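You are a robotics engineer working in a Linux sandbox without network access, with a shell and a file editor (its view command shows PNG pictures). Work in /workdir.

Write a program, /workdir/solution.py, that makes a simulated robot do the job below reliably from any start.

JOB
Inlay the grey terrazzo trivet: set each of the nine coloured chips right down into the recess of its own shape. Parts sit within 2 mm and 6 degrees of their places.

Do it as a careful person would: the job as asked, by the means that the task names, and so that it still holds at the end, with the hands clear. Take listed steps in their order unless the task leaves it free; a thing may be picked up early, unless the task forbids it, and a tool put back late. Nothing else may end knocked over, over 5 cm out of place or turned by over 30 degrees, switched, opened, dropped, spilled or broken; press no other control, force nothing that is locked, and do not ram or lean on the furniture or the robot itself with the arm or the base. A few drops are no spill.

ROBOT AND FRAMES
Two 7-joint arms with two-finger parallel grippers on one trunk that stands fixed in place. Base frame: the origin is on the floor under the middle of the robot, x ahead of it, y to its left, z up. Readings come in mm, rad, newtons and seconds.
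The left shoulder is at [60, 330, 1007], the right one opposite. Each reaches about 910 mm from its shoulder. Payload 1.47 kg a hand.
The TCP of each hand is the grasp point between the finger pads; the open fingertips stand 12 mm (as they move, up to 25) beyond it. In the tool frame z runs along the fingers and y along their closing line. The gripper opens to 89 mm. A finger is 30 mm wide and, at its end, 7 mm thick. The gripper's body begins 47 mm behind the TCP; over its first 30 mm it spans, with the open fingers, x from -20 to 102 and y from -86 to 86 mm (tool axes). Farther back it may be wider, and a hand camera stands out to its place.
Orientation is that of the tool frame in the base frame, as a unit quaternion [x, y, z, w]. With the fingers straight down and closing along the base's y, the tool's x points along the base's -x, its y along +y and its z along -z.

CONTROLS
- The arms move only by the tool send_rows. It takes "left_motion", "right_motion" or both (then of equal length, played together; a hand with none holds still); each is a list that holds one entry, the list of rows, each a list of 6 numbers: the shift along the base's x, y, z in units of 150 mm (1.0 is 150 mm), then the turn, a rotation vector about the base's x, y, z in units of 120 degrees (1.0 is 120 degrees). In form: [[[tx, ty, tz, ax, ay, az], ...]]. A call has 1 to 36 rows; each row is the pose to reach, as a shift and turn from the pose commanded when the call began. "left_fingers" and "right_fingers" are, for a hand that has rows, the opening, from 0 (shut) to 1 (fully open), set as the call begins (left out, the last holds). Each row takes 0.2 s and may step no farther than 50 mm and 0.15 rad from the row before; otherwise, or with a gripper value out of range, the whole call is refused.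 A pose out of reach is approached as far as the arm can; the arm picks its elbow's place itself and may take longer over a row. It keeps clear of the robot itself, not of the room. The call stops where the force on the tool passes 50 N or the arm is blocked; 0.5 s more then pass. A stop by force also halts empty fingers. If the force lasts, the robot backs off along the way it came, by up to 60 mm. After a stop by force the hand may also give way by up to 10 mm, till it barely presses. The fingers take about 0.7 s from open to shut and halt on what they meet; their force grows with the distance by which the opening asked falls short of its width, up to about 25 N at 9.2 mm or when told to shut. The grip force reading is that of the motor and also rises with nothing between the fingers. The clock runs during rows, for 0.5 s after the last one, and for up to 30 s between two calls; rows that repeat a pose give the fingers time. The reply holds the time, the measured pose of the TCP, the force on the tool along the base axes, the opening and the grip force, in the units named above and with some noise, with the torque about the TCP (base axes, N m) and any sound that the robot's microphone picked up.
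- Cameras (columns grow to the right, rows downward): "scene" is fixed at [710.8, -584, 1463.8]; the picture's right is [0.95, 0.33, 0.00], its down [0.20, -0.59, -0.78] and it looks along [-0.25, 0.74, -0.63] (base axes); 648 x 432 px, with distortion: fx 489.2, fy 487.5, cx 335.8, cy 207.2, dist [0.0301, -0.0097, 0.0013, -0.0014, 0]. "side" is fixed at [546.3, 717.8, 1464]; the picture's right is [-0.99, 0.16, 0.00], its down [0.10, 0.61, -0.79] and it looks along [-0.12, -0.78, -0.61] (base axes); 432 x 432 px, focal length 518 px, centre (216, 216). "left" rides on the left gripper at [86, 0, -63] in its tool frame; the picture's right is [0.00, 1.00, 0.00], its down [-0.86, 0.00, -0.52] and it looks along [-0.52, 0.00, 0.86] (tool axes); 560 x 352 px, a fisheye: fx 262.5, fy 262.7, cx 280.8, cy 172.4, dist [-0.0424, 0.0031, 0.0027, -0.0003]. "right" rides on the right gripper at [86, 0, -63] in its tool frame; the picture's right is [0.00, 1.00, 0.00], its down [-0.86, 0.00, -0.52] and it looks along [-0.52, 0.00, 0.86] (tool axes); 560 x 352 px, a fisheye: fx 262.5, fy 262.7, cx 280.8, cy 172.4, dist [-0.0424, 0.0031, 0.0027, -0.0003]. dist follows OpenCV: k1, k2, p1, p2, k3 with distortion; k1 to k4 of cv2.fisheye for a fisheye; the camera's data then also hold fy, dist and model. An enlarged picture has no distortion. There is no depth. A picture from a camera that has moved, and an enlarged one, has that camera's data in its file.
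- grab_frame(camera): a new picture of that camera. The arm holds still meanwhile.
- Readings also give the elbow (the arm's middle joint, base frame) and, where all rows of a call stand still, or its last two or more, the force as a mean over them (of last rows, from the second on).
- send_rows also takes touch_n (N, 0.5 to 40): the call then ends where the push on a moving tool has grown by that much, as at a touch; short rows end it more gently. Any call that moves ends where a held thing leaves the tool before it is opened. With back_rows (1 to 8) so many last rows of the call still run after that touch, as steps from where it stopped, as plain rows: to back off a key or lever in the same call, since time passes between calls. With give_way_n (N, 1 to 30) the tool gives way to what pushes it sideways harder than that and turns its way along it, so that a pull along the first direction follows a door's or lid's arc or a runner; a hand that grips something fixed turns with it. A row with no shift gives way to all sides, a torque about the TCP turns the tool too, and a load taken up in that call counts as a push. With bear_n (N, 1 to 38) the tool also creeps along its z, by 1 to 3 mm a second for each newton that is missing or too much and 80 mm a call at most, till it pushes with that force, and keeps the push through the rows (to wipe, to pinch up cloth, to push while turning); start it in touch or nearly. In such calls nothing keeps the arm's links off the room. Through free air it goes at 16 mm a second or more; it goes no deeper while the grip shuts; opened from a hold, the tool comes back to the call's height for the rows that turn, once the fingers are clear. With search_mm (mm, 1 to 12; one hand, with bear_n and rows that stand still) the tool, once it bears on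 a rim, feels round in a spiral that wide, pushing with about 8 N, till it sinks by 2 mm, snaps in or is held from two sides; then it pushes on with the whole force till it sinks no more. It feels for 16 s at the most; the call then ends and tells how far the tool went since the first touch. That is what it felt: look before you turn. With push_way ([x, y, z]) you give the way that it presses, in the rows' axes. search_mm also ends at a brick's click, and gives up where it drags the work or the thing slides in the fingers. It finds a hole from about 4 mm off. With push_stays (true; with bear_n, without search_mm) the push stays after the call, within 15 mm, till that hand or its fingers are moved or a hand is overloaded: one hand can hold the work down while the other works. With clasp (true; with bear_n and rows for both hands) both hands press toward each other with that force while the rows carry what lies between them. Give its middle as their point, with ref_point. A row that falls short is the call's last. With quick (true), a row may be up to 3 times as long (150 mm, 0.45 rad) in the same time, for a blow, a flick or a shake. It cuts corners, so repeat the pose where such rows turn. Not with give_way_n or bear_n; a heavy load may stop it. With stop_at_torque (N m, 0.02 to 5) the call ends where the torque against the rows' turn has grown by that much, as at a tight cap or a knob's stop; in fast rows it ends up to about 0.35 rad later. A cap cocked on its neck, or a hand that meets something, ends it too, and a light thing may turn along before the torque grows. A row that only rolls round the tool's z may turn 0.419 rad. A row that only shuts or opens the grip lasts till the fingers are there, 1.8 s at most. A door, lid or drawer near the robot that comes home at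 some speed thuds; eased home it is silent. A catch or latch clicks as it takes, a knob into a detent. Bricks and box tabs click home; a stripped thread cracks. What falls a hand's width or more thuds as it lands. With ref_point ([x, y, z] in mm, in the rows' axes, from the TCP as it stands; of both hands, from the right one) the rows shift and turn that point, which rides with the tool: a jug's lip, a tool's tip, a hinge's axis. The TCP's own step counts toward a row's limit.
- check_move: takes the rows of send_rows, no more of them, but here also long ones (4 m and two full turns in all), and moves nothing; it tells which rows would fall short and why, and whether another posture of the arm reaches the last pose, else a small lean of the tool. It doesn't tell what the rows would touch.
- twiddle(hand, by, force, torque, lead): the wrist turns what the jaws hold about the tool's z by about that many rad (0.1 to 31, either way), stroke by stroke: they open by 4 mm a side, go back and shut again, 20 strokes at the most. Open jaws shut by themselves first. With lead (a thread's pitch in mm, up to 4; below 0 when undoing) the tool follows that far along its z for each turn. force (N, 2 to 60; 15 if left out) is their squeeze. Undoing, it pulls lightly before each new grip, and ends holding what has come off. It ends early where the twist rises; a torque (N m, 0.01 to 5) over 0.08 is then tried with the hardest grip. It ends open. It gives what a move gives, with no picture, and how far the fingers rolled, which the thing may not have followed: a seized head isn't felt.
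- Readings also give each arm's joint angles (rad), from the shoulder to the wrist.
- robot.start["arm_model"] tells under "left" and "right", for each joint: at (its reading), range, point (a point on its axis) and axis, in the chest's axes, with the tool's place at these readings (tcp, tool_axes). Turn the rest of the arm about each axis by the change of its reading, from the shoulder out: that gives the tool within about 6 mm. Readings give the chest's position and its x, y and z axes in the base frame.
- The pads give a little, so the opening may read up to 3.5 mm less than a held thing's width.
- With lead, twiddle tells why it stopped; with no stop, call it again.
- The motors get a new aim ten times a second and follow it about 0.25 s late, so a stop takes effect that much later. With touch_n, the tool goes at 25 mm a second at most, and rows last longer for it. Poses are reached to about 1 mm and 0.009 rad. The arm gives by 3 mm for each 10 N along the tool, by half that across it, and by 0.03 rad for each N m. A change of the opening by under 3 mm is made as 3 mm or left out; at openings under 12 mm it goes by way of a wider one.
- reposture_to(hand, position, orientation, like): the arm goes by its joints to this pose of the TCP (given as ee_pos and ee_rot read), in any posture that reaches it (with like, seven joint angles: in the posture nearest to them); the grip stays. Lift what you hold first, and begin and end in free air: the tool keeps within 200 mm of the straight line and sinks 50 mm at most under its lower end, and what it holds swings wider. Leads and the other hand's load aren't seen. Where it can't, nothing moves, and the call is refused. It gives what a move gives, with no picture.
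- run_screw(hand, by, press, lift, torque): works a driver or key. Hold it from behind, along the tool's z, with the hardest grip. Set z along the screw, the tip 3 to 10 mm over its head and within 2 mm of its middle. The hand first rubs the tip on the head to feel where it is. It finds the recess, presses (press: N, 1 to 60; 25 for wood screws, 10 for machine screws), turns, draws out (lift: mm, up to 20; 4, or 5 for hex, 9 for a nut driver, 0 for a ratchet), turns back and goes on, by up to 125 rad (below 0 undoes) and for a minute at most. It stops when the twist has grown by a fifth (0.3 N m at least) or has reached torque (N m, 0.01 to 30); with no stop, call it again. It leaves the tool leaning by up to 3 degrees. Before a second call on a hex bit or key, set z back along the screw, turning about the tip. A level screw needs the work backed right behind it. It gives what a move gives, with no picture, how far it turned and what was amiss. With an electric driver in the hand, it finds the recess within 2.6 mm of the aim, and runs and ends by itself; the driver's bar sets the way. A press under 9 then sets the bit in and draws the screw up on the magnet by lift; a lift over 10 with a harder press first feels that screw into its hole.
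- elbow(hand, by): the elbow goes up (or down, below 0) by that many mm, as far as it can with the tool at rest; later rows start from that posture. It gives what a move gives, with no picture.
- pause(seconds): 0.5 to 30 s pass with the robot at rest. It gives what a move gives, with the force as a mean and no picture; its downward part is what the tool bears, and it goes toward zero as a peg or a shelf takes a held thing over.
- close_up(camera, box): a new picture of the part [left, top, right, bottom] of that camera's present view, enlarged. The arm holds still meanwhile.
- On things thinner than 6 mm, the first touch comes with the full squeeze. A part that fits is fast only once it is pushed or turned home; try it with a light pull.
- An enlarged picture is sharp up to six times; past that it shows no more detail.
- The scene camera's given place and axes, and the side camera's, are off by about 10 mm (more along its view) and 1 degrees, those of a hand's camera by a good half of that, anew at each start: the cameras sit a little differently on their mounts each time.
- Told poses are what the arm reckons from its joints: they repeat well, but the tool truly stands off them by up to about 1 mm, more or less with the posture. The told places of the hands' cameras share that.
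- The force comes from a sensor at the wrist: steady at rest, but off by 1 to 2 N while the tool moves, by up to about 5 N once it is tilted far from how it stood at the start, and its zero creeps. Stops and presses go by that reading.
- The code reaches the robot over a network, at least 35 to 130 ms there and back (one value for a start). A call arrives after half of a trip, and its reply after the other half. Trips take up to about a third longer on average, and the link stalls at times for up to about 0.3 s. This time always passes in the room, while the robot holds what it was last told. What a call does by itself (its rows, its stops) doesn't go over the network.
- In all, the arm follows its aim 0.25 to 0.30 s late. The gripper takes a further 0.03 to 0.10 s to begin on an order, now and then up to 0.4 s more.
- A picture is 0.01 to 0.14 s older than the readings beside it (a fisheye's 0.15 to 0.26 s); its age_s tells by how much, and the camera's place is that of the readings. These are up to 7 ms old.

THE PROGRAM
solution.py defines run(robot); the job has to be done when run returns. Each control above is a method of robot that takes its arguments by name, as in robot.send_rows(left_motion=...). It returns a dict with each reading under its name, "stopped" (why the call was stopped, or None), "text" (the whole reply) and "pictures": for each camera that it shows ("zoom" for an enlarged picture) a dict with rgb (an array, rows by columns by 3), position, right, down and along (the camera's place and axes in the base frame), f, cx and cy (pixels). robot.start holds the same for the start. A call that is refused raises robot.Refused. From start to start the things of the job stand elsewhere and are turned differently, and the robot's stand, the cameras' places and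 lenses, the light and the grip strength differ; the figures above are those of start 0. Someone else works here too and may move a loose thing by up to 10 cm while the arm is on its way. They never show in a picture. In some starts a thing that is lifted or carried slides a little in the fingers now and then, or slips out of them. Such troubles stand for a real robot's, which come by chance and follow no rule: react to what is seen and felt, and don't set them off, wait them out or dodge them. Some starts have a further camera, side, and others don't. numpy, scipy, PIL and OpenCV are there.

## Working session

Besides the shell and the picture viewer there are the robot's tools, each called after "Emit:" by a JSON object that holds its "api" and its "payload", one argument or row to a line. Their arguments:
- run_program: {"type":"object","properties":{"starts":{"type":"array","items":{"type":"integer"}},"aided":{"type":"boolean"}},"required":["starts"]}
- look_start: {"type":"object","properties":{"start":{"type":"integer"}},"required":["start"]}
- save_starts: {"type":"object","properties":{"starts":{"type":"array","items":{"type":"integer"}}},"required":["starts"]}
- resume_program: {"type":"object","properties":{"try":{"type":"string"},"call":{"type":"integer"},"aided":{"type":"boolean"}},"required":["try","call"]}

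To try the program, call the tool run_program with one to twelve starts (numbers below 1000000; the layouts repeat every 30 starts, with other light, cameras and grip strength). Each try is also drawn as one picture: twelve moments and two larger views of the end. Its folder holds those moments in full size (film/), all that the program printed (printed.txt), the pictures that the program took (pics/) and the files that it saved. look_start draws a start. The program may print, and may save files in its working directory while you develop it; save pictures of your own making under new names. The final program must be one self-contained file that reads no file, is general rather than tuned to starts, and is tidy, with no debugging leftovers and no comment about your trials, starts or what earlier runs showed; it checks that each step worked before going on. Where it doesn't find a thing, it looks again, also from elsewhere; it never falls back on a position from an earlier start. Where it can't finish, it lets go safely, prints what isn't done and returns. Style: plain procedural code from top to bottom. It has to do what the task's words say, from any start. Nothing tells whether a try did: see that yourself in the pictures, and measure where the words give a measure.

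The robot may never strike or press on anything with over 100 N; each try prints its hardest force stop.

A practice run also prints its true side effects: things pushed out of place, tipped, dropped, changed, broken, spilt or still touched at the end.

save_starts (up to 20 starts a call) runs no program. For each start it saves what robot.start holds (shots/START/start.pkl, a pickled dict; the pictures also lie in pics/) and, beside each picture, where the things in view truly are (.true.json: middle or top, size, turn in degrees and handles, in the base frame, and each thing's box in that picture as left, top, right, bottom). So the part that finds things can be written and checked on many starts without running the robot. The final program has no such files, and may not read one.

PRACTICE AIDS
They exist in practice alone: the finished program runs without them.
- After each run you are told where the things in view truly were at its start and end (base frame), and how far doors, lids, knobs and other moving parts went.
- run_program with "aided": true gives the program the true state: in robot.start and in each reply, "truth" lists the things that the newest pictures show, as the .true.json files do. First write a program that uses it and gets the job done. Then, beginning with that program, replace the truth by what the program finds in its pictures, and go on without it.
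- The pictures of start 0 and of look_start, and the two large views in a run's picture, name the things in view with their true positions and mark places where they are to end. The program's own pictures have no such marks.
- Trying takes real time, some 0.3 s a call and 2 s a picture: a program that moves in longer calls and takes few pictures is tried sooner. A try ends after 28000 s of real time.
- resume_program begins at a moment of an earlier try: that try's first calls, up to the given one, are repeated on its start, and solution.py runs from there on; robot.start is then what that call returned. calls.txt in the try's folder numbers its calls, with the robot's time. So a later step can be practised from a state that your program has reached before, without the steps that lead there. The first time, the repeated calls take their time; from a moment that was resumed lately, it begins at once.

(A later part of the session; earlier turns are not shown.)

```bash
cd /workdir; cat src/a_base.py
```

```text
"""Inlay the terrazzo trivet: set each of the nine chips down into its own recess.

The hand cameras are calibrated on the trivet.  Chips and recesses are measured by fitting
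their outlines to enlarged pictures.  Each chip is gripped by two parallel sides, measured
again in the fingers, lowered into its recess by feel, and checked.  A chip that no single
grip can bring to its recess is first set down on a free spot of the table.
Lengths are in mm, angles in rad, and a pose is a 4 x 4 matrix.
"""
from functools import cache
from itertools import product
from math import atan2, cos, hypot, sin
from types import SimpleNamespace

import cv2
import numpy as np
from scipy.optimize import least_squares
from scipy.spatial.transform import Rotation

# ---------------------------------------------------------------- the parts

# A chip's frame lies in the middle of its top face; its outline runs anticlockwise.
OUTLINE = {
    "red": [(-23, -14), (23, -14), (9, 14), (-13, 14)],
    "yellow": [(20.5, 2), (4.5, 17), (-20.5, 17), (-15.5, -17), (14.5, -17)],
    "teal": [(-12, 11), (-24, -11), (12, -11), (24, 11)],
    "purple": [(20, -4), (12, 19), (-14, 19), (-20, 0), (-8, -19), (9, -19)],
    "orange": [(-20, -16), (20, -16), (20, 2), (-2, 16), (-20, 16)],
    "green": [(20, -12), (25, 0), (12, 12), (-21, 12), (-25, 3), (-16, -12)],
    "blue": [(-21, -15), (9, -15), (21, 15), (-21, 15)],
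    "pink": [(22, 8), (17, 18), (-22, 18), (-5, -18), (5, -18)],
    "black": [(23, -1), (20, 13), (-15, 13), (-23, -13), (3, -13)],
}
OUTLINE = {name: np.array(corners, float) for name, corners in OUTLINE.items()}
HALF_TURN_FITS = ("teal",)

# The trivet's pattern: x, y and degrees of each recess, from the middle of its top face.
PATTERN = {
    "red": (63.2, 66.1, -70), "yellow": (63.7, 2.6, 25), "teal": (61.0, -60.7, 50),
    "purple": (-0.5, 60.3, -25), "orange": (-0.1, -1.6, -105), "green": (0.3, -61.0, -40),
    "blue": (-59.2, 61.3, 70), "pink": (-59.0, 4.6, 110), "black": (-62.4, -60.5, 10),
}

# Colours against neutral grey, as log(red / green) and log(blue / green).
TINT = {
    "red": (1.0, 0.0), "yellow": (0.22, -1.1), "teal": (-0.85, -0.07), "purple": (0.38, 0.7),
    "orange": (0.5, -0.4), "green": (-0.5, -0.7), "blue": (-0.42, 0.6), "pink": (0.5, 0.17),
    "black": (0.0, 0.0), "cork": (0.28, -0.48),
}

CHIP_HEIGHT, BEVEL = 16.0, 0.4
TRIVET_HALF, TRIVET_HEIGHT = 96.0, 14.0
RECESS_DEPTH, CORK_DEPTH, CHAMFER, PLAY = 6.0, 5.0, 1.1, 0.4

# ---------------------------------------------------------------- the robot

SIDE = {"left": 1, "right": -1}
SHOULDER = {hand: np.array([60.0, 330.0 * side, 1007.0]) for hand, side in SIDE.items()}
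WRIST_BACK, WRIST_ASIDE = 246.8, 76.0   # the wrist's middle, seen from the TCP
STRETCH = 636.0                         # farthest that the wrist is taken from the shoulder
TURN_MARGIN = np.radians(30)            # kept from the ends of the last joint
FINGER_HALF, FINGER_THICK, FULL_OPENING = 15.0, 7.0, 88.8
MOUNT = np.array([[0, -0.8558, -0.5173, 86], [1, 0, 0, 0],
                  [0, -0.5173, 0.8558, -63], [0, 0, 0, 1.0]])   # a hand camera, as drawn


class Trouble(Exception):
    """A step did not work."""


# ---------------------------------------------------------------- geometry

def pose_of(position, rotation):
    pose = np.eye(4)
    pose[:3, :3], pose[:3, 3] = rotation.as_matrix(), position
    return pose


def flat_pose(x, y, z, yaw=0.0):
    return pose_of([x, y, z], Rotation.from_euler("z", yaw))


def small_pose(change):
    return pose_of(change[:3], Rotation.from_rotvec(change[3:6]))


def change_of(pose):
    return np.r_[pose[:3, 3], Rotation.from_matrix(pose[:3, :3]).as_rotvec()]


def yaw_of(pose):
    return np.arctan2(pose[1, 0], pose[0, 0])


def wrap(angle):
    return (angle + np.pi) % (2 * np.pi) - np.pi


def place(pose, points):
    """Points of a thing's own frame in the outer frame; flat points count as at height 0."""
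    points = np.asarray(points, float)
    return points @ pose[:3, :points.shape[-1]].T + pose[:3, 3]


def at_height(outline, z):
    return np.c_[outline, np.full(len(outline), z)]


def rectangle(x0, x1, y0, y1):
    return np.array([(x0, y0), (x1, y0), (x1, y1), (x0, y1)], float)


def sides_of(outline):
    """Outward normals of an anticlockwise outline's sides, and their distances from 0."""
    along = np.roll(outline, -1, 0) - outline
    normals = np.c_[along[:, 1], -along[:, 0]] / np.linalg.norm(along, axis=1)[:, None]
    return normals, (normals * outline).sum(1)


def grown(outline, by):
    normals, _ = sides_of(outline)
    before = np.roll(normals, 1, 0)
    return outline + by * (normals + before) / (1 + (normals * before).sum(1))[:, None]


def gap_between(one, other):
    """Free distance between two convex outlines; below 0 where they overlap."""
    gaps = []
    for a, b in ((one, other), (other, one)):
        normals, distances = sides_of(a[:, :2])
        gaps.append(((b[:, :2] @ normals.T).min(0) - distances).max())
    return max(gaps)


def recess_pose(name, z=0.0):
    x, y, degrees = PATTERN[name]
    return flat_pose(x, y, z, np.radians(degrees))


def seat_pose(job, name):
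    """The pose of a chip that lies right down in its recess."""
    return job.trivet @ recess_pose(name, CHIP_HEIGHT - RECESS_DEPTH)


def chip_corners(name, height=CHIP_HEIGHT):
    full, inner = OUTLINE[name], grown(OUTLINE[name], -BEVEL)
    return np.vstack([at_height(inner, 0), at_height(full, -BEVEL),
                      at_height(full, BEVEL - height), at_height(inner, -height)])


def table_height(job):
    return job.trivet[2, 3] - TRIVET_HEIGHT


def set_top(job, height):
    """Each arm reckons heights a little differently; carry all parts to this one's level."""
    shift = height - job.trivet[2, 3]
    for pose in (job.trivet, *job.chips.values()):
        pose[2, 3] += shift


# ---------------------------------------------------------------- moving an arm

def tool_rotation(yaw, lean):
    """Fingers down, then leant about the closing line toward the camera's side, and turned."""
    return Rotation.from_euler("ZY", [yaw, lean + np.pi])


def tool_angles(matrix):
    """The yaw and lean that come nearest to a tool's orientation."""
    return atan2(-matrix[0, 1], matrix[1, 1]), atan2(matrix[2, 0], -matrix[2, 2])


def fingertip_length(opening):
    """How far the fingertips stand beyond the TCP; they swing on 55 mm links."""
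    return np.sqrt(55.0 ** 2 - (opening / 2 - 8.9) ** 2) - 30.0


def stretch(hand, position, yaw, lean):
    """The distance of the wrist from the shoulder."""
    dx, dy, dz = SHOULDER[hand] - position
    ahead, aside = dx * cos(yaw) + dy * sin(yaw), dy * cos(yaw) - dx * sin(yaw)
    x, z = dz * sin(lean) - ahead * cos(lean), -ahead * sin(lean) - dz * cos(lean)
    return hypot(hypot(x, aside) - WRIST_ASIDE, z + WRIST_BACK)


def within_reach(hand, position, yaw, lean):
    """The position, drawn level toward the shoulder as far as needed."""
    position = np.array(position, float)
    for _ in range(200):
        if stretch(hand, position, yaw, lean) <= STRETCH + 4:
            break
        position[:2] += 0.004 * (SHOULDER[hand] - position)[:2]
    return position


def bearing(hand, position):
    return atan2(position[1] - SHOULDER[hand][1], position[0] - SHOULDER[hand][0])


def wrist_turn(hand, position, yaw):
    """How far the last joint stands from the end of its one turn, for a tool at this yaw."""
    return SIDE[hand] * (yaw - bearing(hand, position)) % (2 * np.pi)


def yaw_at_turn(hand, position, turn):
    return bearing(hand, position) + SIDE[hand] * turn


def can_reach(hand, position, yaw, lean):
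    return (abs(wrist_turn(hand, position, yaw) - np.pi) < np.pi - TURN_MARGIN
            and stretch(hand, position, yaw, lean) < STRETCH)


def new_arm(start, hand):
    position = np.array(start[hand + "_ee_pos"], float)
    rotation = Rotation.from_quat(start[hand + "_ee_rot"])
    yaw, lean = tool_angles(rotation.as_matrix())
    about = yaw_at_turn(hand, position, start[hand + "_joint angles"][6] + np.pi)
    return SimpleNamespace(
        hand=hand, aim=position.copy(), aim_rotation=rotation,
        yaw=about + wrap(yaw - about), lean=lean,
        position=position, rotation=rotation, opening=start[hand + "_grip_width"],
        force=np.zeros(3), lens=start["pictures"][hand], mount=MOUNT.copy(), grey=np.zeros(2),
        top=None, parked=False, held=None)


def send(job, arm, poses, opening=None, **options):
    """Play (position, rotation) pairs as one call; tells whether it ran to its end."""
    rows = [np.r_[(position - arm.aim) / 150,
                  (rotation * arm.aim_rotation.inv()).as_rotvec() / np.radians(120)].tolist()
            for position, rotation in poses]
    options[arm.hand + "_motion"] = [rows]
    if opening is not None:
        options[arm.hand + "_fingers"] = float(np.clip(opening / FULL_OPENING, 0, 1))
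    reply = job.robot.send_rows(**options)
    arm.position = np.array(reply[arm.hand + "_ee_pos"], float)
    arm.rotation = Rotation.from_quat(reply[arm.hand + "_ee_rot"])
    arm.opening = reply[arm.hand + "_grip_width"]
    arm.force = np.array(reply[arm.hand + "_force"], float)
    ended = not reply["stopped"] and "out of reach" not in reply["text"]
    if ended:
        # The readings scatter about the commanded pose, so they correct it only by a share.
        position, rotation = poses[-1]
        miss = (arm.rotation * rotation.inv()).as_rotvec()
        arm.aim = position + 0.2 * (arm.position - position)
        arm.aim_rotation = Rotation.from_rotvec(0.2 * miss) * rotation
    else:
        arm.aim, arm.aim_rotation = arm.position.copy(), arm.rotation
        yaw, arm.lean = tool_angles(arm.rotation.as_matrix())
        arm.yaw += wrap(yaw - arm.yaw)
    return ended


def move(job, arm, position, yaw=None, lean=None, step=40.0, opening=None, **options):
    """Go in a line, within reach and the way round that the wrist allows."""
    yaw = arm.yaw if yaw is None else yaw_at_turn(
        arm.hand, position, wrist_turn(arm.hand, position, yaw))
    lean = arm.lean if lean is None else lean
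    begin, end = np.r_[arm.aim, arm.yaw, arm.lean], np.r_[position, yaw, lean]
    askew = (arm.aim_rotation * tool_rotation(arm.yaw, arm.lean).inv()).as_rotvec()
    count = 1 + int(max(np.linalg.norm((end - begin)[:3]) / step,
                        (np.linalg.norm((end - begin)[3:]) + np.linalg.norm(askew)) / 0.12))
    shares = np.arange(1, count + 1) / count
    per_call = 18 if abs(yaw - arm.yaw) > 2.4 else 33
    arm.parked = False
    for first in range(0, count, per_call):
        poses = []
        for share in shares[first:first + per_call]:
            way = begin + share * (end - begin)
            rotation = Rotation.from_rotvec((1 - share) * askew) * tool_rotation(*way[3:])
            poses.append((within_reach(arm.hand, way[:3], *way[3:]), rotation))
        if share == 1:
            poses += [poses[-1]] * 2
        arm.yaw, arm.lean = way[3:]
        if not send(job, arm, poses, opening if first == 0 else None, **options):
            return False
    return True


def set_fingers(job, arm, opening):
    send(job, arm, [(arm.aim, arm.aim_rotation)] * 5, opening)


def travel_height(job, arm, lean):
    """TCP height at which the fingertips and a held chip pass over the parts."""
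    return table_height(job) + 44 + 25 * cos(lean) + FINGER_HALF * abs(sin(lean))


def travel(job, arm, position, yaw, lean, opening=None):
    """Rise clear of the parts, then go to a pose above them."""
    clear = travel_height(job, arm, arm.lean)
    if arm.aim[2] < clear - 3:
        move(job, arm, [*arm.aim[:2], clear], step=15)
    position = [*position[:2], max(position[2], travel_height(job, arm, lean))]
    if not move(job, arm, position, yaw, lean, step=30, opening=opening):
        raise Trouble(f"the {arm.hand} hand was stopped on its way")


def park(job, arm):
    """Take a hand up and back, out of the other's way."""
    if arm.parked:
        return
    home = SHOULDER[arm.hand] + [340, 130 * SIDE[arm.hand], 90]
    if arm.aim[2] < home[2] - 60:
        move(job, arm, [*arm.aim[:2], home[2] - 60], step=25)
    move(job, arm, home, yaw_at_turn(arm.hand, home, np.radians(150)), 0.0)
    arm.parked = True


def take_arm(job, hand):
    """Make room for this hand, and return it."""
    for other in job.arms.values():
        if other.hand != hand:
            park(job, other)
    arm = job.arms[hand]
    if arm.top is not None:
        set_top(job, arm.top)
    return arm
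```

```bash
cd /workdir; cat src/b_vision.py
```

```text
# ---------------------------------------------------------------- pictures

def look(job, arm, points):
    """An enlarged picture of the hand camera that shows these points."""
    lens = arm.lens
    camera = pose_of(arm.position, arm.rotation) @ arm.mount
    rays = place(np.linalg.inv(camera), points)
    aside = np.linalg.norm(rays[:, :2], axis=1) + 1e-9
    angle = np.minimum(np.arctan2(aside, rays[:, 2]), 0.72)
    radius = angle * np.polyval([*lens["dist"][3::-1], 1], angle ** 2)
    pixels = lens["f"] * rays[:, :2] * (radius / aside)[:, None] + [lens["cx"], lens["cy"]]
    size = np.array(lens["rgb"].shape[1::-1])
    middle = (pixels.min(0) + pixels.max(0)) / 2
    half = np.maximum(np.ptp(pixels, axis=0) / 2, 45)
    box = np.r_[np.maximum(middle - half, 0), np.minimum(middle + half, size)]
    picture = job.robot.close_up(camera=arm.hand, box=[int(v) for v in box])["pictures"]["zoom"]
    # The picture's axes give the tool's orientation more finely than the readings do.
    axes = np.array([picture["right"], picture["down"], picture["along"]]).T
    tool = pose_of(arm.position, Rotation.from_matrix(axes @ MOUNT[:3, :3].T))
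    logs = np.log(cv2.GaussianBlur(picture["rgb"].astype(np.float32), (0, 0), 0.8) + 6)
    view = SimpleNamespace(
        tool=tool, camera=tool @ arm.mount, f=picture["f"],
        centre=np.array([picture["cx"], picture["cy"]]), light=logs.mean(2),
        tint=(logs[..., ::2] - logs[..., 1:2] - arm.grey).astype(np.float32),
        hidden=np.zeros(logs.shape[:2], np.uint8))
    hide_fingers(view, arm.opening)
    return view


def project(view, points, camera=None):
    rays = place(np.linalg.inv(view.camera if camera is None else camera), points)
    return view.f * rays[..., :2] / np.maximum(rays[..., 2:], 1.0) + view.centre


def sample(image, pixels, outside=0):
    pixels = np.asarray(pixels, np.float32)
    grid = pixels.reshape(len(pixels), -1, 2)
    values = cv2.remap(image, grid[..., 0], grid[..., 1], cv2.INTER_LINEAR,
                       borderValue=(outside,) * 4)
    return values.reshape(pixels.shape[:-1] + image.shape[2:])


def cover(image, pixels, value=1):
    hull = cv2.convexHull(np.round(16 * np.clip(pixels, -2e4, 2e4)).astype(np.int32))
    return cv2.fillConvexPoly(image, hull, value, shift=4)


def hide_fingers(view, opening):
    tip, inner = fingertip_length(opening), opening / 2 - 1.5
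    for side in (1, -1):
        for outer, end in ((inner + FINGER_THICK + 3, tip + 1.5), (inner + 18, tip - 16),
                           (inner + 50, tip - 32)):
            base = rectangle(-FINGER_HALF - 2, FINGER_HALF + 2, side * inner, side * outer)
            block = np.vstack([at_height(base, end), at_height(base, -40)])
            cover(view.hidden, project(view, place(view.tool, block)))


def masked(view, hidden):
    return SimpleNamespace(**{**vars(view), "hidden": hidden})


def chip_pixels(view, name, pose, margin=0.0):
    outline = grown(OUTLINE[name], margin)
    block = np.vstack([at_height(outline, margin), at_height(outline, -CHIP_HEIGHT)])
    return project(view, place(pose, block))


def square_about(point, half):
    return place(flat_pose(*point), rectangle(-half, half, -half, half))


def from_above(view, image, pose, half, pitch, outside=0):
    """The picture laid flat on a pose's plane: columns along its x, rows along its y."""
    ticks = np.arange(-round(half / pitch), round(half / pitch) + 1) * pitch
    return sample(image, project(view, place(pose, np.dstack(np.meshgrid(ticks, ticks)))), outside)


def unlikeness(view, name):
    """A picture that is near 0 in this chip's colour and near 1 on neutral things."""
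    if name == "black":
        strength = np.linalg.norm(view.tint, axis=2)
        return view.light + 1.5 * np.clip(strength - 0.25, 0, 0.5)
    tint = np.array(TINT[name], np.float32)
    along = view.tint @ tint / (tint @ tint)
    across = view.tint @ (tint[::-1] * np.float32([1, -1])) / (tint @ tint)
    off_hue = np.maximum(abs(across) / np.maximum(along, 0.7) - 0.12, 0)
    return np.minimum(np.hypot(np.maximum(1 - along / 0.75, 0), 3 * off_hue), 1.3)


# ---------------------------------------------------------------- fitting outlines

def find_edges(view, image, pose, loops, reach):
    """Points along the loops, each with the steepest outward rise of the picture near it.

    If the picture has a second layer, a step either way in that one counts a little too.
    """
    points, normals = [], []
    for loop in loops:
        corners = project(view, place(pose, loop))
        for i in range(len(loop)):
            length = np.linalg.norm(loop[i] - loop[i - 1])
            way = corners[i] - corners[i - 1]
            if length < 3.5 or np.linalg.norm(way) < 6:
                continue
            normal = np.array([way[1], -way[0]]) / np.linalg.norm(way)
            normal *= np.sign(normal @ (corners[i] - corners.mean(0)))
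            for share in np.linspace(1.5 / length, 1 - 1.5 / length, int(length / 2) + 1):
                points.append(loop[i - 1] + share * (loop[i] - loop[i - 1]))
                normals.append(normal)
    points, normals = np.array(points).reshape(-1, 3), np.array(normals).reshape(-1, 2)
    pixels = project(view, place(pose, points))
    scale = view.f / np.maximum(place(np.linalg.inv(view.camera) @ pose, points)[:, 2], 1.0)
    edges = SimpleNamespace(points=points, normals=normals, scale=scale, pixels=pixels,
                            rise=np.zeros(len(points)), seen=np.zeros(len(points), bool))
    if len(points) == 0:
        return edges
    pitch = max(0.5 / np.median(scale), reach / 24)
    span = max(3, round(0.25 / pitch))
    ticks = np.arange(-round(reach / pitch) - span, round(reach / pitch) + span + 1) * pitch
    across = (normals * scale[:, None])[:, None, None]
    grid = (pixels[:, None, None] + ticks[:, None, None] * across
            + np.linspace(-1, 1, 7)[:, None] * across[..., ::-1] * [1, -1])
    profile = sample(image, grid).mean(2)
    kernel = np.sign(np.arange(-span, span + 1, dtype=np.float32))[None] / span
    rise = cv2.filter2D(profile, -1, kernel)[:, span:-span]
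    if rise.ndim == 3:
        rise = np.maximum(rise[..., 0], 0) + 0.4 * np.tanh(abs(rise[..., 1]) * 1.5)
    blind = (sample(view.hidden, grid, 1).max(2) > 0).astype(np.uint8)
    blind = cv2.dilate(blind, np.ones((1, 2 * span + 1), np.uint8))[:, span:-span] > 0
    ticks = ticks[span:-span]
    rise[blind] = 0
    best = (rise * np.exp(-0.5 * (ticks / reach) ** 2)).argmax(1)
    edges.rise = rise[np.arange(len(points)), best]
    near = abs(np.arange(len(ticks)) - best[:, None]) <= span
    weights = np.maximum(rise - 0.6 * edges.rise[:, None], 0) * near + 1e-9
    edges.pixels = pixels + normals * (scale * (weights @ ticks) / weights.sum(1))[:, None]
    edges.seen = ~blind[:, len(ticks) // 2]
    return edges


def edge_misses(view, edges, pose, camera=None):
    """How far the edges found lie outside those of the thing at this pose."""
    pixels = project(view, place(pose, edges.points), camera)
    return ((edges.pixels - pixels) * edges.normals).sum(1) / edges.scale


def fit_outline(sights, loops_from, expected, spread, reaches, begin=None):
    """Fit a thing's pose to (view, picture) pairs; spread says how far it may be from expected.

    loops_from(eye) gives its outlines as seen from that point of its own frame.  A seventh
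    unknown takes up the swell that blur gives to all edges alike.  The result holds the pose,
    the share and the length of the outline in view that agrees with it, and the edges found.
    """
    change = np.zeros(7)
    if begin is not None:
        change[:6] = change_of(np.linalg.inv(expected) @ begin)
    stiffness = np.diag(1 / np.square([*spread, 0.3]))
    for reach in reaches:
        pose = expected @ small_pose(change)
        found = [find_edges(view, image, pose,
                            loops_from(place(np.linalg.inv(pose), view.camera[:3, 3])), reach)
                 for view, image in sights]
        seen = np.concatenate([edges.seen for edges in found])
        if seen.sum() < 12:
            return SimpleNamespace(pose=pose, agreement=0.0, length=0.0, edges=found, swell=0.0)

        def misses_at(trial):
            return np.concatenate([edge_misses(view, edges, expected @ small_pose(trial))
                                   for (view, _), edges in zip(sights, found)]) - trial[6]

        misses = misses_at(change)
        slopes = np.array([misses_at(change + 1e-4 * unit) - misses for unit in np.eye(7)]).T / 1e-4
        rise = np.concatenate([edges.rise for edges in found])
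        trust = seen * np.clip(rise / 0.2, 0, 1) * 1000 / seen.sum()
        step = np.zeros(7)
        for width in np.geomspace(reach, reach / 5, 6):
            weights = trust / (1 + ((misses + slopes @ step) / width) ** 2) ** 2
            step = np.linalg.solve(slopes.T * weights @ slopes + stiffness,
                                   -slopes.T * weights @ misses - stiffness @ change)
        change += step
        change[6] = np.clip(change[6], -0.5, 0.5)
    tolerance = np.concatenate([np.maximum(0.3, 0.8 / edges.scale) for edges in found])
    agrees = seen & (rise > 0.08) & (abs(misses_at(change)) < tolerance)
    for edges, part in zip(found, np.split(agrees, np.cumsum([len(e.seen) for e in found])[:-1])):
        edges.agrees = part
    return SimpleNamespace(pose=expected @ small_pose(change), agreement=agrees.sum() / seen.sum(),
                           length=2.0 * agrees.sum(), edges=found, swell=change[6])


# ---------------------------------------------------------------- the trivet

def floor_loops(names, eye):
    """The part of each recess's cork floor that is seen from the eye, drawn on the top face."""
    loops = []
    for name in names:
        outline, floor = place(recess_pose(name), OUTLINE[name])[:, :2], None
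        for wider, depth in ((PLAY + CHAMFER, 0), (PLAY, CHAMFER), (PLAY, CORK_DEPTH)):
            rim = grown(outline, wider)
            rim = np.float32(rim + (eye[:2] - rim) * depth / (eye[2] + depth))
            floor = rim if floor is None else cv2.intersectConvexConvex(floor, rim)[1]
            if floor is None:
                break
        else:
            loops.append(at_height(floor.reshape(-1, 2), 0))
    return loops


def fit_trivet(job, view, expected, spread, reaches, name=None):
    """Fit the trivet's pose to the cork floors of its empty recesses, hinged on the named one."""
    frame = recess_pose(name) if name else np.eye(4)
    back = np.linalg.inv(frame)
    empty = [name for name in PATTERN if name not in job.seated]

    def loops_from(eye):
        return [place(back, loop) for loop in floor_loops(empty, place(frame, eye))]

    shown = masked(view, view.hidden.copy())
    for other in job.seated:
        seat = expected @ recess_pose(other, CHIP_HEIGHT - RECESS_DEPTH)
        cover(shown.hidden, chip_pixels(view, other, seat, 1.0))
    image = view.tint[..., 1] - view.tint[..., 0]
    fit = fit_outline([(shown, image)], loops_from, expected @ frame, spread, reaches)
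    fit.pose = fit.pose @ back
    return fit


def match_trivet(job, view, middle, half, heights, yaws):
    """The pose within half of the middle at which the pattern matches the picture best."""
    pitch, size = 2.0, 45
    pattern = np.zeros((2 * size + 1, 2 * size + 1, 2), np.float32)
    for name in PATTERN:
        cover(pattern, place(recess_pose(name), OUTLINE[name])[:, :2] / pitch + size,
              TINT[name if name in job.seated else "cork"])
    tint = cv2.GaussianBlur(view.tint, (0, 0), 1.5) * (view.hidden == 0)[..., None]
    best = (-1.0, None)
    for z in heights:
        for yaw in yaws:
            plane = flat_pose(middle[0], middle[1], z, yaw)
            flat = from_above(view, tint, plane, half + size * pitch, pitch)
            flat += np.random.default_rng(0).normal(0, 0.03, flat.shape).astype(np.float32)
            scores = cv2.matchTemplate(flat, pattern, cv2.TM_CCOEFF_NORMED)
            _, score, _, spot = cv2.minMaxLoc(scores)
            if score > best[0]:
                best = (score, plane @ flat_pose(*(np.array(spot) - len(scores) // 2) * pitch, 0))
    return best


def aim_camera(arm, point, distance, turn, lean):
    """The TCP position and yaw from which the camera looks at a point."""
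    yaw = yaw_at_turn(arm.hand, point, turn)
    ahead = place(MOUNT, [0, 0, distance])
    return np.asarray(point) - tool_rotation(yaw, lean).apply(ahead), yaw


def look_down(job, arm, point, distance, half):
    """A picture from straight above of a square about the point."""
    lean = np.radians(31)
    position, yaw = aim_camera(arm, point, distance, np.pi, lean)
    if job.trivet is None:
        move(job, arm, position, yaw, lean, opening=FULL_OPENING)
    else:
        travel(job, arm, position, yaw, lean, FULL_OPENING)
    return look(job, arm, square_about(point, half))


def find_trivet(job):
    """Search the bench in front of the robot for the trivet, at any height and turn."""
    level = SHOULDER["left"][2] - 150
    for hand, x, y in (("right", 620, 0), ("left", 620, 150), ("right", 620, -200),
                       ("left", 620, 350), ("right", 620, -400)):
        view = look_down(job, take_arm(job, hand), [x, y, level], 380, 240)
        _, pose = match_trivet(job, view, [x, y], 170, level + np.arange(-100, 101, 25),
                               np.radians(np.arange(0, 360, 6)))
        score, pose = match_trivet(job, view, pose[:3, 3], 30, pose[2, 3] + np.arange(-18, 19, 6),
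                                   yaw_of(pose) + np.radians(np.arange(-4, 5, 2)))
        fit = fit_trivet(job, view, pose, [20, 20, 20, 0.02, 0.02, 0.2], (5, 3, 2, 2))
        if score > 0.5 and fit.agreement > 0.6:
            job.trivet = flat_pose(*fit.pose[:3, 3], yaw_of(fit.pose))
            return
    raise Trouble("the trivet was not found")


def calibrate(job, arm):
    """Find how the camera truly sits on the hand, from views of the trivet all round."""
    sights = []
    for turn, lean in ((45, -10), (110, 10), (180, 31), (180, 0), (250, 10), (315, -10)):
        middle, lean = job.trivet[:3, 3], np.radians(lean)
        position, yaw = aim_camera(arm, middle, 200, np.radians(turn), lean)
        travel(job, arm, position, yaw, lean, FULL_OPENING)
        view = look(job, arm, square_about(middle, 85))
        _, pose = match_trivet(job, view, middle, 35, middle[2] + np.array([-10, 0, 10]),
                               yaw_of(job.trivet) + np.radians([-3, 0, 3]))
        fit = fit_trivet(job, view, pose, [20, 20, 20, 0.05, 0.05, 0.2], (6, 4, 2, 1.2, 1.2))
        if fit.agreement > 0.7 and fit.length > 250:
            sights.append((view, fit.edges[0]))
    if len(sights) < 5:
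        return False

    def misses(changes):
        trivet, mount = job.trivet @ small_pose(changes[6:]), MOUNT @ small_pose(changes[:6])
        return [edge_misses(view, edges, trivet, view.tool @ mount)[edges.agrees]
                / np.sqrt(edges.agrees.sum()) for view, edges in sights]

    def residuals(changes):
        return np.concatenate([*misses(changes), changes[9:11] * 50])

    changes = least_squares(residuals, np.zeros(12), x_scale="jac").x
    if max(np.linalg.norm(part) for part in misses(changes)) > 0.9:
        return False
    trivet = job.trivet @ small_pose(changes[6:])
    set_top(job, trivet[2, 3])
    job.trivet = flat_pose(*trivet[:3, 3], yaw_of(trivet))
    arm.mount, arm.top = MOUNT @ small_pose(changes[:6]), trivet[2, 3]
    greys = []
    for view, _ in sights:
        view.camera = view.tool @ arm.mount
        tint = from_above(view, view.tint, job.trivet, 88, 2.0)
        greys.append(tint[from_above(view, view.hidden, job.trivet, 88, 2.0, 1) == 0])
    greys = np.vstack(greys)
    warmth = greys[:, 0] - greys[:, 1]
    arm.grey = arm.grey + np.median(greys[warmth < np.percentile(warmth, 65)], axis=0)
    return True


# ---------------------------------------------------------------- the chips

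LYING = [10, 10, 0.1, 0.002, 0.002, 0.3]   # how freely a chip on a level top is fitted


def silhouette(corners, eye):
    rays = corners - eye
    along = -eye / np.linalg.norm(eye)
    flat = rays @ np.linalg.svd(along[None])[2][1:].T / (rays @ along)[:, None]
    return corners[cv2.convexHull(np.float32(1000 * flat), returnPoints=False).ravel()]


def fit_chip(views, name, expected, spread, reaches=(4, 2, 1.2, 1.2), frame=None,
             height=CHIP_HEIGHT, glare=True):
    """Fit a chip's pose; the spread counts in the given frame, or else in the chip's own.

    Where glare may wash the colour out, steps in brightness count as its edges too.
    """
    frame = expected if frame is None else frame
    inner = np.linalg.inv(frame) @ expected
    corners = place(inner, chip_corners(name, height))
    sights = []
    for view in views:
        image = unlikeness(view, name)
        if glare:
            image = np.dstack([image - 0.85 * view.light * (name == "black"), view.light])
        sights.append((view, image))
    fit = fit_outline(sights, lambda eye: [silhouette(corners, eye)], frame, spread, reaches)
    fit.pose = fit.pose @ inner
    return fit


def match_chip(view, name, point):
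    """The best fit of a level chip whose top lies near the point, at any turn."""
    pitch, size = 1.0, 42
    plane = flat_pose(*point)
    image = unlikeness(view, name)
    image = np.where(view.hidden > 0, np.float32(image.max()), cv2.GaussianBlur(image, (0, 0), 1.5))
    flat = from_above(view, image, plane, size + 14, pitch, float(image.max()))
    eye = view.camera[:3, 3] - point
    trials = []
    for yaw in np.radians(np.arange(0, 360, 6)):
        corners = place(flat_pose(0, 0, 0, yaw), chip_corners(name))
        shadow = corners[:, :2] + (eye - corners)[:, :2] * corners[:, 2:] / (corners[:, 2:] - eye[2])
        inside = cover(np.zeros((2 * size + 1,) * 2, np.float32), shadow / pitch + size)
        ring = cv2.dilate(inside, np.ones((3, 3)), iterations=4) - inside
        rim = inside - cv2.erode(inside, np.ones((3, 3)), iterations=4)
        kernel = ring / ring.sum() - 0.7 * rim / rim.sum() - 0.3 * inside / inside.sum()
        scores = cv2.matchTemplate(flat, kernel, cv2.TM_CCORR)
        _, score, _, spot = cv2.minMaxLoc(scores)
        trials.append((score, yaw, (np.array(spot) - len(scores) // 2) * pitch))
    peaks = [trial for i, trial in enumerate(trials)
             if trial[0] >= max(trials[i - 1][0], trials[(i + 1) % len(trials)][0])]
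    fits = [fit_chip([view], name, plane @ flat_pose(*shift, 0, yaw),
                     LYING, (3, 2, 1.2, 1.2), glare=False)
            for _, yaw, shift in sorted(peaks, key=lambda trial: -trial[0])[:4]]
    return max(fits, key=lambda fit: fit.agreement * (fit.length > 60))


def likely_spots(view, name, middle, half):
    """The few points about the middle where a patch of this chip's colour and size lies."""
    pitch = 2.0
    flat = from_above(view, unlikeness(view, name), flat_pose(*middle), half, pitch)
    shown = np.float32(from_above(view, view.hidden, flat_pose(*middle), half, pitch, 1) == 0)
    ys, xs = np.mgrid[-20:21, -20:21] * pitch
    radius, eighth = np.hypot(xs, ys), np.floor(np.arctan2(ys, xs) * 4 / np.pi) % 8
    means, shares = [], []
    for part in [radius < 11] + [(abs(radius - 33) < 4) & (eighth == i) for i in range(8)]:
        kernel = np.float32(part) / part.sum()
        shares.append(cv2.filter2D(shown, -1, kernel))
        means.append(cv2.filter2D(flat * shown, -1, kernel) / np.maximum(shares[-1], 1e-3))
    around = np.array(shares[1:])
    contrast = (np.clip(means[1:] - means[0], -0.6, 0.6) * around).sum(0)
    contrast *= (shares[0] > 0.7) / np.maximum(around.sum(0), 6)
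    contrast += 0.05 * (np.mean(means[1:], axis=0) - means[0]) * (contrast > 0.2)
    spots = []
    for _ in range(4):
        _, score, _, spot = cv2.minMaxLoc(contrast)
        if score < 0.25:
            break
        spots.append(middle + np.r_[(np.array(spot) - len(flat) // 2) * pitch, 0])
        cv2.circle(contrast, spot, 14, 0, -1)
    return spots


def search(job, arm, middle, distance, half):
    """Look down on the table about a point for the chips whose place is not known."""
    middle = np.r_[middle[:2], table_height(job) + CHIP_HEIGHT]
    view = look_down(job, arm, middle, distance, half)
    finds = [(match_chip(view, name, spot), name) for name in OUTLINE if name not in job.chips
             for spot in likely_spots(view, name, middle, half + 20)]
    for fit, name in sorted(finds, key=lambda find: -find[0].agreement):
        point = fit.pose[:3, 3]
        taken = any(np.linalg.norm(pose[:2, 3] - point[:2]) < 20 for pose in job.chips.values())
        if name in job.chips or taken or fit.agreement < 0.6 or fit.length < 60:
            continue
        if fit.agreement < 0.9:
            fit = match_chip(look(job, arm, square_about(point, 45)), name, point)
        note('search', name, show(fit.pose), fit.agreement)
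        if fit.agreement > 0.7:
            job.chips[name] = fit.pose
```

```bash
cd /workdir; cat src/c_plan.py src/d_work.py src/dev.py off.py
```

```text
# ---------------------------------------------------------------- choosing grips

GRIP_DEPTH = 9.0                    # the fingertips' lowest corner under a chip's top
LEANS = (0, 8, -6, 15, -12, 21, 26, 31, 36)
RELAY_COST = 24                     # costs count in degrees of lean


def pinches_of(name):
    """Pinches with one pad on a side, the other on a side or corner: turn, middle, width, cost."""
    outline = OUTLINE[name]
    for normal in sides_of(outline)[0]:
        along = np.array([normal[1], -normal[0]])
        depth, across = outline @ normal, outline @ along
        near, far = across[depth > depth.max() - 0.2], across[depth < depth.min() + 0.2]
        low, high = max(near.min(), far.min()), min(near.max(), far.max())
        centre = (low + high) / 2
        if len(far) == 2:
            centre, cost = np.clip(centre / 2, low + 3, high - 3), 0.3 * max(17 - high + low, 0)
        elif low - high < 6:
            squarely = near.min() + 4 < centre < near.max() - 4
            cost = (12 if squarely else 36 + low - high) + 0.5 * abs(centre)
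        else:
            continue
        middle = centre * along + (depth.max() + depth.min()) / 2 * normal
        for flip in (0, np.pi)[:3 - len(far)]:
            yield atan2(along[1], along[0]) + flip, middle, np.ptp(depth), cost


@cache
def grips_of(name):
    """All ways to hold a chip, the best first; each has the tool's pose in the chip's frame."""
    grips = []
    for (turn, middle, width, cost), degrees, hand in product(pinches_of(name), LEANS, SIDE):
        lean, jaws = np.radians(degrees), flat_pose(*middle, 0, turn)
        tips = [-17 * sin(lean), 0, FINGER_HALF * abs(sin(lean)) - GRIP_DEPTH]
        tool = (jaws @ pose_of(tips, tool_rotation(0, lean))
                @ flat_pose(0, 0, -fingertip_length(width)))
        grips.append(SimpleNamespace(hand=hand, tool=tool, jaws=jaws, width=width,
                                     cost=cost + max(degrees, -1.5 * degrees)))
    return sorted(grips, key=lambda grip: grip.cost)


def footprint(name, pose):
    return cv2.convexHull(np.float32(place(pose, chip_corners(name))[:, :2])).reshape(-1, 2)


def obstacles(job, name, pose):
    """The outlines of what stands near this chip, if it lay at this pose."""
    found = [footprint(other, at) for other, at in job.chips.items()
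             if other != name and np.linalg.norm(at[:2, 3] - pose[:2, 3]) < 90]
    if pose[2, 3] - GRIP_DEPTH < job.trivet[2, 3] - 2:
        found.append(place(job.trivet, rectangle(*[-TRIVET_HALF, TRIVET_HALF] * 2)))
    return found


def fingers_fit(grip, pose, near, gap):
    """Tells whether both fingers have room with this gap between them and the chip."""
    inner, outer = grip.width / 2, grip.width / 2 + gap + FINGER_THICK + 1.5
    fingers = [place(pose @ grip.jaws, rectangle(-17, 17, *ends))
               for ends in ((inner, outer), (-outer, -inner))]
    return all(gap_between(finger, thing) > 1.5 for finger in fingers for thing in near)


def usable(job, name, pose, grips):
    """Those of the grips that can be made and left with the chip at this pose."""
    near = obstacles(job, name, pose)
    for grip in grips:
        tool = pose @ grip.tool
        if (can_reach(grip.hand, tool[:3, 3] + [0, 0, 25], *tool_angles(tool))
                and fingers_fit(grip, pose, near, 3.5)):
            yield grip


def plan_chip(job, name, relay):
    """The cheapest next step for a chip: to its recess or, as a relay, to a vacated spot."""
    fetches = list(usable(job, name, job.chips[name], grips_of(name)))
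    turns = (0, np.pi) if name in HALF_TURN_FITS else (0,)
    seats = [seat_pose(job, name) @ flat_pose(0, 0, 0, turn) for turn in turns]
    steps = [SimpleNamespace(name=name, grip=grip, target=seat, home=True, cost=grip.cost)
             for seat in seats for grip in usable(job, name, seat, fetches)]
    if relay and fetches and min([step.cost for step in steps] + [np.inf]) > RELAY_COST:
        settings = sorted((grip for seat in seats for grip in usable(job, name, seat, grips_of(name))),
                          key=lambda grip: grip.cost)
        for spot, yaw in product(job.spots, np.radians(np.arange(0, 360, 15))):
            pose = flat_pose(*spot, table_height(job) + CHIP_HEIGHT, yaw)
            if any(gap_between(footprint(name, pose), thing) < 6
                   for thing in obstacles(job, name, pose)):
                continue
            first = next(usable(job, name, pose, fetches), None)
            second = first and next(usable(job, name, pose, settings), None)
            if second:
                way = sum(np.linalg.norm(at[:2, 3] - spot) for at in (job.chips[name], seats[0]))
                cost = RELAY_COST + 0.4 * first.cost + second.cost + way / 200
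                steps.append(SimpleNamespace(name=name, grip=first, target=pose, home=False,
                                             cost=cost))
    return min(steps, key=lambda step: step.cost, default=None)


# ---------------------------------------------------------------- handling a chip

FOOT = np.array([0, 0, -CHIP_HEIGHT])   # the middle of a chip's underside


def tool_pose(arm):
    return pose_of(arm.position, arm.rotation)


def tool_for(pose, held):
    """TCP position, yaw and lean that put a chip, held like this, at the pose."""
    yaw, lean = tool_angles(pose @ np.linalg.inv(held))
    return place(pose, FOOT) - tool_rotation(yaw, lean).apply(place(held, FOOT)), yaw, lean


def lower(job, arm, pose, held, height, step, touch):
    """Bring the chip's place in the hand to a height over the pose, less the arm's present miss."""
    position, yaw, lean = tool_for(pose, held)
    miss = (place(tool_pose(arm) @ held, FOOT)
            - place(pose_of(arm.aim, arm.aim_rotation) @ held, FOOT))
    ended = move(job, arm, position + [0, 0, height] - miss, yaw, lean, step, touch_n=touch)
    note('  lower', height, ended, show(np.linalg.inv(pose) @ tool_pose(arm) @ held), arm.force)
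    return ended


def pick(job, arm, name, grip):
    """Look at the chip from just above, grip it, and measure how it lies in the fingers."""
    pose, held = job.chips[name], np.linalg.inv(grip.tool)
    arm.tag = (name, grip)
    gap = 6 if fingers_fit(grip, pose, obstacles(job, name, pose), 6) else 3.5
    travel(job, arm, *tool_for(pose, held), opening=grip.width + 2 * gap)
    view = look(job, arm, square_about(place(pose, FOOT / 2), 45))
    fit = fit_chip([view], name, pose, LYING, (4, 2, 1.2, 1.2))
    note(' hover', show(np.linalg.inv(pose) @ fit.pose), fit.agreement, fit.length)
    if fit.agreement < 0.75:
        del job.chips[name]
        raise Trouble(f"the {name} chip is not where it was")
    job.chips[name] = pose = fit.pose
    if not (lower(job, arm, pose, held, 14, 5, 5) and lower(job, arm, pose, held, 0, 2.5, 4)):
        raise Trouble(f"the fingers met something beside the {name} chip")
    set_fingers(job, arm, 0)
    view = look(job, arm, square_about(place(pose, FOOT / 2), 45))
    pinched = view.tool @ held
    pinched = flat_pose(*pinched[:2, 3], pose[2, 3], yaw_of(pinched))
    fit = fit_chip([view], name, pinched, [3, 0.12, 0.05, 0.001, 0.001, 0.005], (3, 2, 1.2, 1.2),
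                   pinched @ grip.jaws)
    note(' grip', arm.opening - grip.width, show(np.linalg.inv(pose) @ fit.pose), fit.agreement, fit.length, fit.swell)
    if fit.agreement < 0.5 or not -4.5 < arm.opening - grip.width < 1.5:
        raise Trouble(f"the {name} chip is not in the fingers")
    arm.held = np.linalg.inv(view.tool) @ fit.pose


def set_in(job, arm, step):
    name, seat = step.name, step.target
    position, yaw, lean = tool_for(seat, arm.held)
    travel(job, arm, position + 38 * np.array([cos(yaw), sin(yaw), 0]), yaw, lean)
    if arm.opening < step.grip.width - 5:
        raise Trouble("slipped out")
    recess = job.trivet @ recess_pose(name)
    view = look(job, arm, np.vstack([square_about(recess[:3, 3], 40),
                                     place(tool_pose(arm) @ arm.held, 1.2 * chip_corners(name))]))
    jaws = view.tool @ flat_pose(0, 0, 20)
    fit = fit_chip([view], name, view.tool @ arm.held, [0.05, 0.05, 3, 0.001, 0.03, 0.001], frame=jaws)
    note(' held', arm.opening - step.grip.width, show(np.linalg.inv(view.tool @ arm.held) @ fit.pose), fit.agreement, fit.length, fit.swell)
    cover(view.hidden, chip_pixels(view, name, fit.pose, 1.0))
    fit = fit_trivet(job, view, job.trivet, [3, 3, 0.1, 0.001, 0.001, 0.01], (3, 2, 1.2, 1.2), name)
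    note(' recess', show(np.linalg.inv(recess) @ fit.pose @ recess_pose(name)), fit.agreement, fit.length, fit.swell)
    seat = fit.pose @ np.linalg.inv(job.trivet) @ seat
    travel(job, arm, *tool_for(seat, arm.held))
    lower(job, arm, seat, arm.held, 13, 5, 5)
    lower(job, arm, seat, arm.held, 8, 2, 4)
    for _ in range(3):
        lower(job, arm, seat, arm.held, -2, 1, 8)
        if (np.linalg.inv(seat) @ tool_pose(arm) @ arm.held)[2, 3] < 1.5:
            break
    set_fingers(job, arm, step.grip.width + 7)
    arm.held = None
    move(job, arm, [*arm.aim[:2], travel_height(job, arm, arm.lean)], step=15)
    view = look(job, arm, square_about(place(seat, FOOT / 2), 45))
    fit = fit_chip([view], name, seat, LYING, height=11.3)
    note(' seated', show(np.linalg.inv(seat) @ fit.pose), fit.agreement, fit.length)
    job.chips[name] = seat
    job.seated.add(name)


def set_down(job, arm, step):
    travel(job, arm, *tool_for(step.target, arm.held))
    lower(job, arm, step.target, arm.held, 5, 5, 5)
    lower(job, arm, step.target, arm.held, -2, 1, 3)
    job.chips[step.name] = step.target
    set_fingers(job, arm, step.grip.width + 7)
    arm.held = None


def next_step(job, hand):
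    loose = [name for name in job.chips if name not in job.seated]
    for relay in (False, True):
        steps = [step for step in (plan_chip(job, name, relay) for name in loose)
                 if step and (relay or step.cost <= RELAY_COST)]
        if steps:
            return min(steps, key=lambda step: step.cost + RELAY_COST * (step.grip.hand != hand))


def run(robot):
    job = SimpleNamespace(robot=robot, trivet=None, seated=set(), chips={}, spots=[],
                          arms={hand: new_arm(robot.start, hand) for hand in SIDE})
    find_trivet(job)
    for hand in ("right", "left"):
        arm = take_arm(job, hand)
        ok = calibrate(job, arm)
        note('cal', ok, change_of(np.linalg.inv(MOUNT) @ arm.mount), show(job.trivet))
        search(job, arm, place(job.trivet, [20, 215 * SIDE[hand]]), 330, 150)
    job.spots = [pose[:2, 3].copy() for pose in job.chips.values()]
    for _ in range(14):
        step = next_step(job, hand)
        if step is None:
            break
        hand = step.grip.hand
        arm = take_arm(job, hand)
        step = plan_chip(job, step.name, True) if not step.home else plan_chip(job, step.name, False)
        note(step.name, hand, step.home, step.cost, np.degrees(tool_angles(step.grip.tool)))
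        try:
            pick(job, arm, step.name, step.grip)
            (set_in if step.home else set_down)(job, arm, step)
        except Trouble as trouble:
            note('TROUBLE', trouble)
            set_fingers(job, arm, step.grip.width + 7)
            last = job.chips.pop(step.name, None)
            search(job, arm, arm.aim, 300, 150)
    for arm in job.arms.values():
        park(job, arm)


import pickle as _pickle, time as _time, sys as _sys, copy as _copy
class _Rec:
    def __init__(s,robot): s._r=robot; s.start=robot.start; s.Refused=robot.Refused; s.log=[]
    def __getattr__(s,n):
        def f(**k):
            r=getattr(s._r,n)(**k); s.log.append((n,k,r))
            if r.get('stopped') and 'changed by as much' not in r['stopped'] or 'sound' in r['text'] or 'out of reach' in r['text']: note('STOP',r.get('stopped'),[l for l in r['text'].split('\n') if 'sound' in l or 'reach' in l])
            return r
        return f
_looks=[]
_look=look
def look(job,arm,points):
    v=_look(job,arm,points)
    a={k:_copy.deepcopy(x) for k,x in vars(arm).items() if k!='lens'}
    _looks.append(dict(call=len(job.robot.log),arm=a,points=np.array(points),trivet=_copy.deepcopy(job.trivet),seated=set(job.seated),chips=_copy.deepcopy(job.chips),by=_sys._getframe(1).f_code.co_name,by2=_sys._getframe(2).f_code.co_name))
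    return v
_job=None
def note(*a):
    line=' '.join(map(str,['#%d'%len(_rec.log),*[np.round(x,2).tolist() if isinstance(x,(np.ndarray,float,np.floating)) else x for x in a]]))
    open('notes.txt','a').write(line+'\n')
    if isinstance(a[0],str) and a[0][:2].isupper(): print(line)
def show(p):
    return np.r_[p[:3,3],np.degrees(Rotation.from_matrix(p[:3,:3]).as_euler('ZYX'))]
_run=run
def run(robot):
    global _rec
    _rec=_Rec(robot)
    t=_time.time()
    try: _run(_rec)
    finally:
        print('calls',len(_rec.log),'cpu',round(_time.process_time()),'wall',round(_time.time()-t))
        _pickle.dump((robot.start,_rec.log,_looks),open('log.pkl','wb'))
import pickle, glob, types, numpy as np, cv2
from types import SimpleNamespace as NS
from lib import save, tile, truth
def code(*names):
    m=types.ModuleType('s'); m.note=lambda *a:None; m.show=lambda p:0
    for n in names or sorted(glob.glob('/workdir/src/[a-e]_*.py')): exec(compile(open(n).read(),n,'exec'),m.__dict__)
    return m
S=code()
def show(p): return np.r_[p[:3,3],np.degrees(S.Rotation.from_matrix(p[:3,:3]).as_euler('ZYX'))].round(2).tolist()
class Run:
    def __init__(s,n,st='*'):
        s.dir=n if isinstance(n,str) else glob.glob(f'/workdir/runs/{n:03d}_start{st}')[0]; s.start,s.log,s.looks=pickle.load(open(s.dir+'/log.pkl','rb'))
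        s.no=int(s.dir.split('start')[-1].split('_')[0])
    def view(s,L):
        if isinstance(L,int): L=[l for l in s.looks if l['call']==L][0]
        r=s.log[L['call']-1][2]
        arm=NS(**L['arm'],lens=s.start['pictures'][L['arm']['hand']])
        job=NS(robot=NS(close_up=lambda **k:r),trivet=L['trivet'],seated=L['seated'],chips=L['chips'])
        v=S.look(job,arm,L['points']); v.rgb=r['pictures']['zoom']['rgb']; v.job=job; v.arm=arm; v.L=L
        return v
def draw(v,edges,pose=None,im=None,scale=1):
    im=(v.rgb if im is None else im)
    if im.ndim==2: im=np.dstack([np.uint8(np.clip((im-im.min())/(np.ptp(im)+1e-9)*255,0,255))]*3)
    im=cv2.resize(im,None,fx=scale,fy=scale).copy()
    for e in edges:
        ag=getattr(e,'agrees',e.seen)
        for p,a,sn in zip(e.pixels,ag,e.seen):
            if sn: cv2.circle(im,tuple(int(x) for x in np.round(((p+.5)*scale-.5)*8)),12,(0,255,0) if a else (255,0,255),-1,shift=3)
    return im
```

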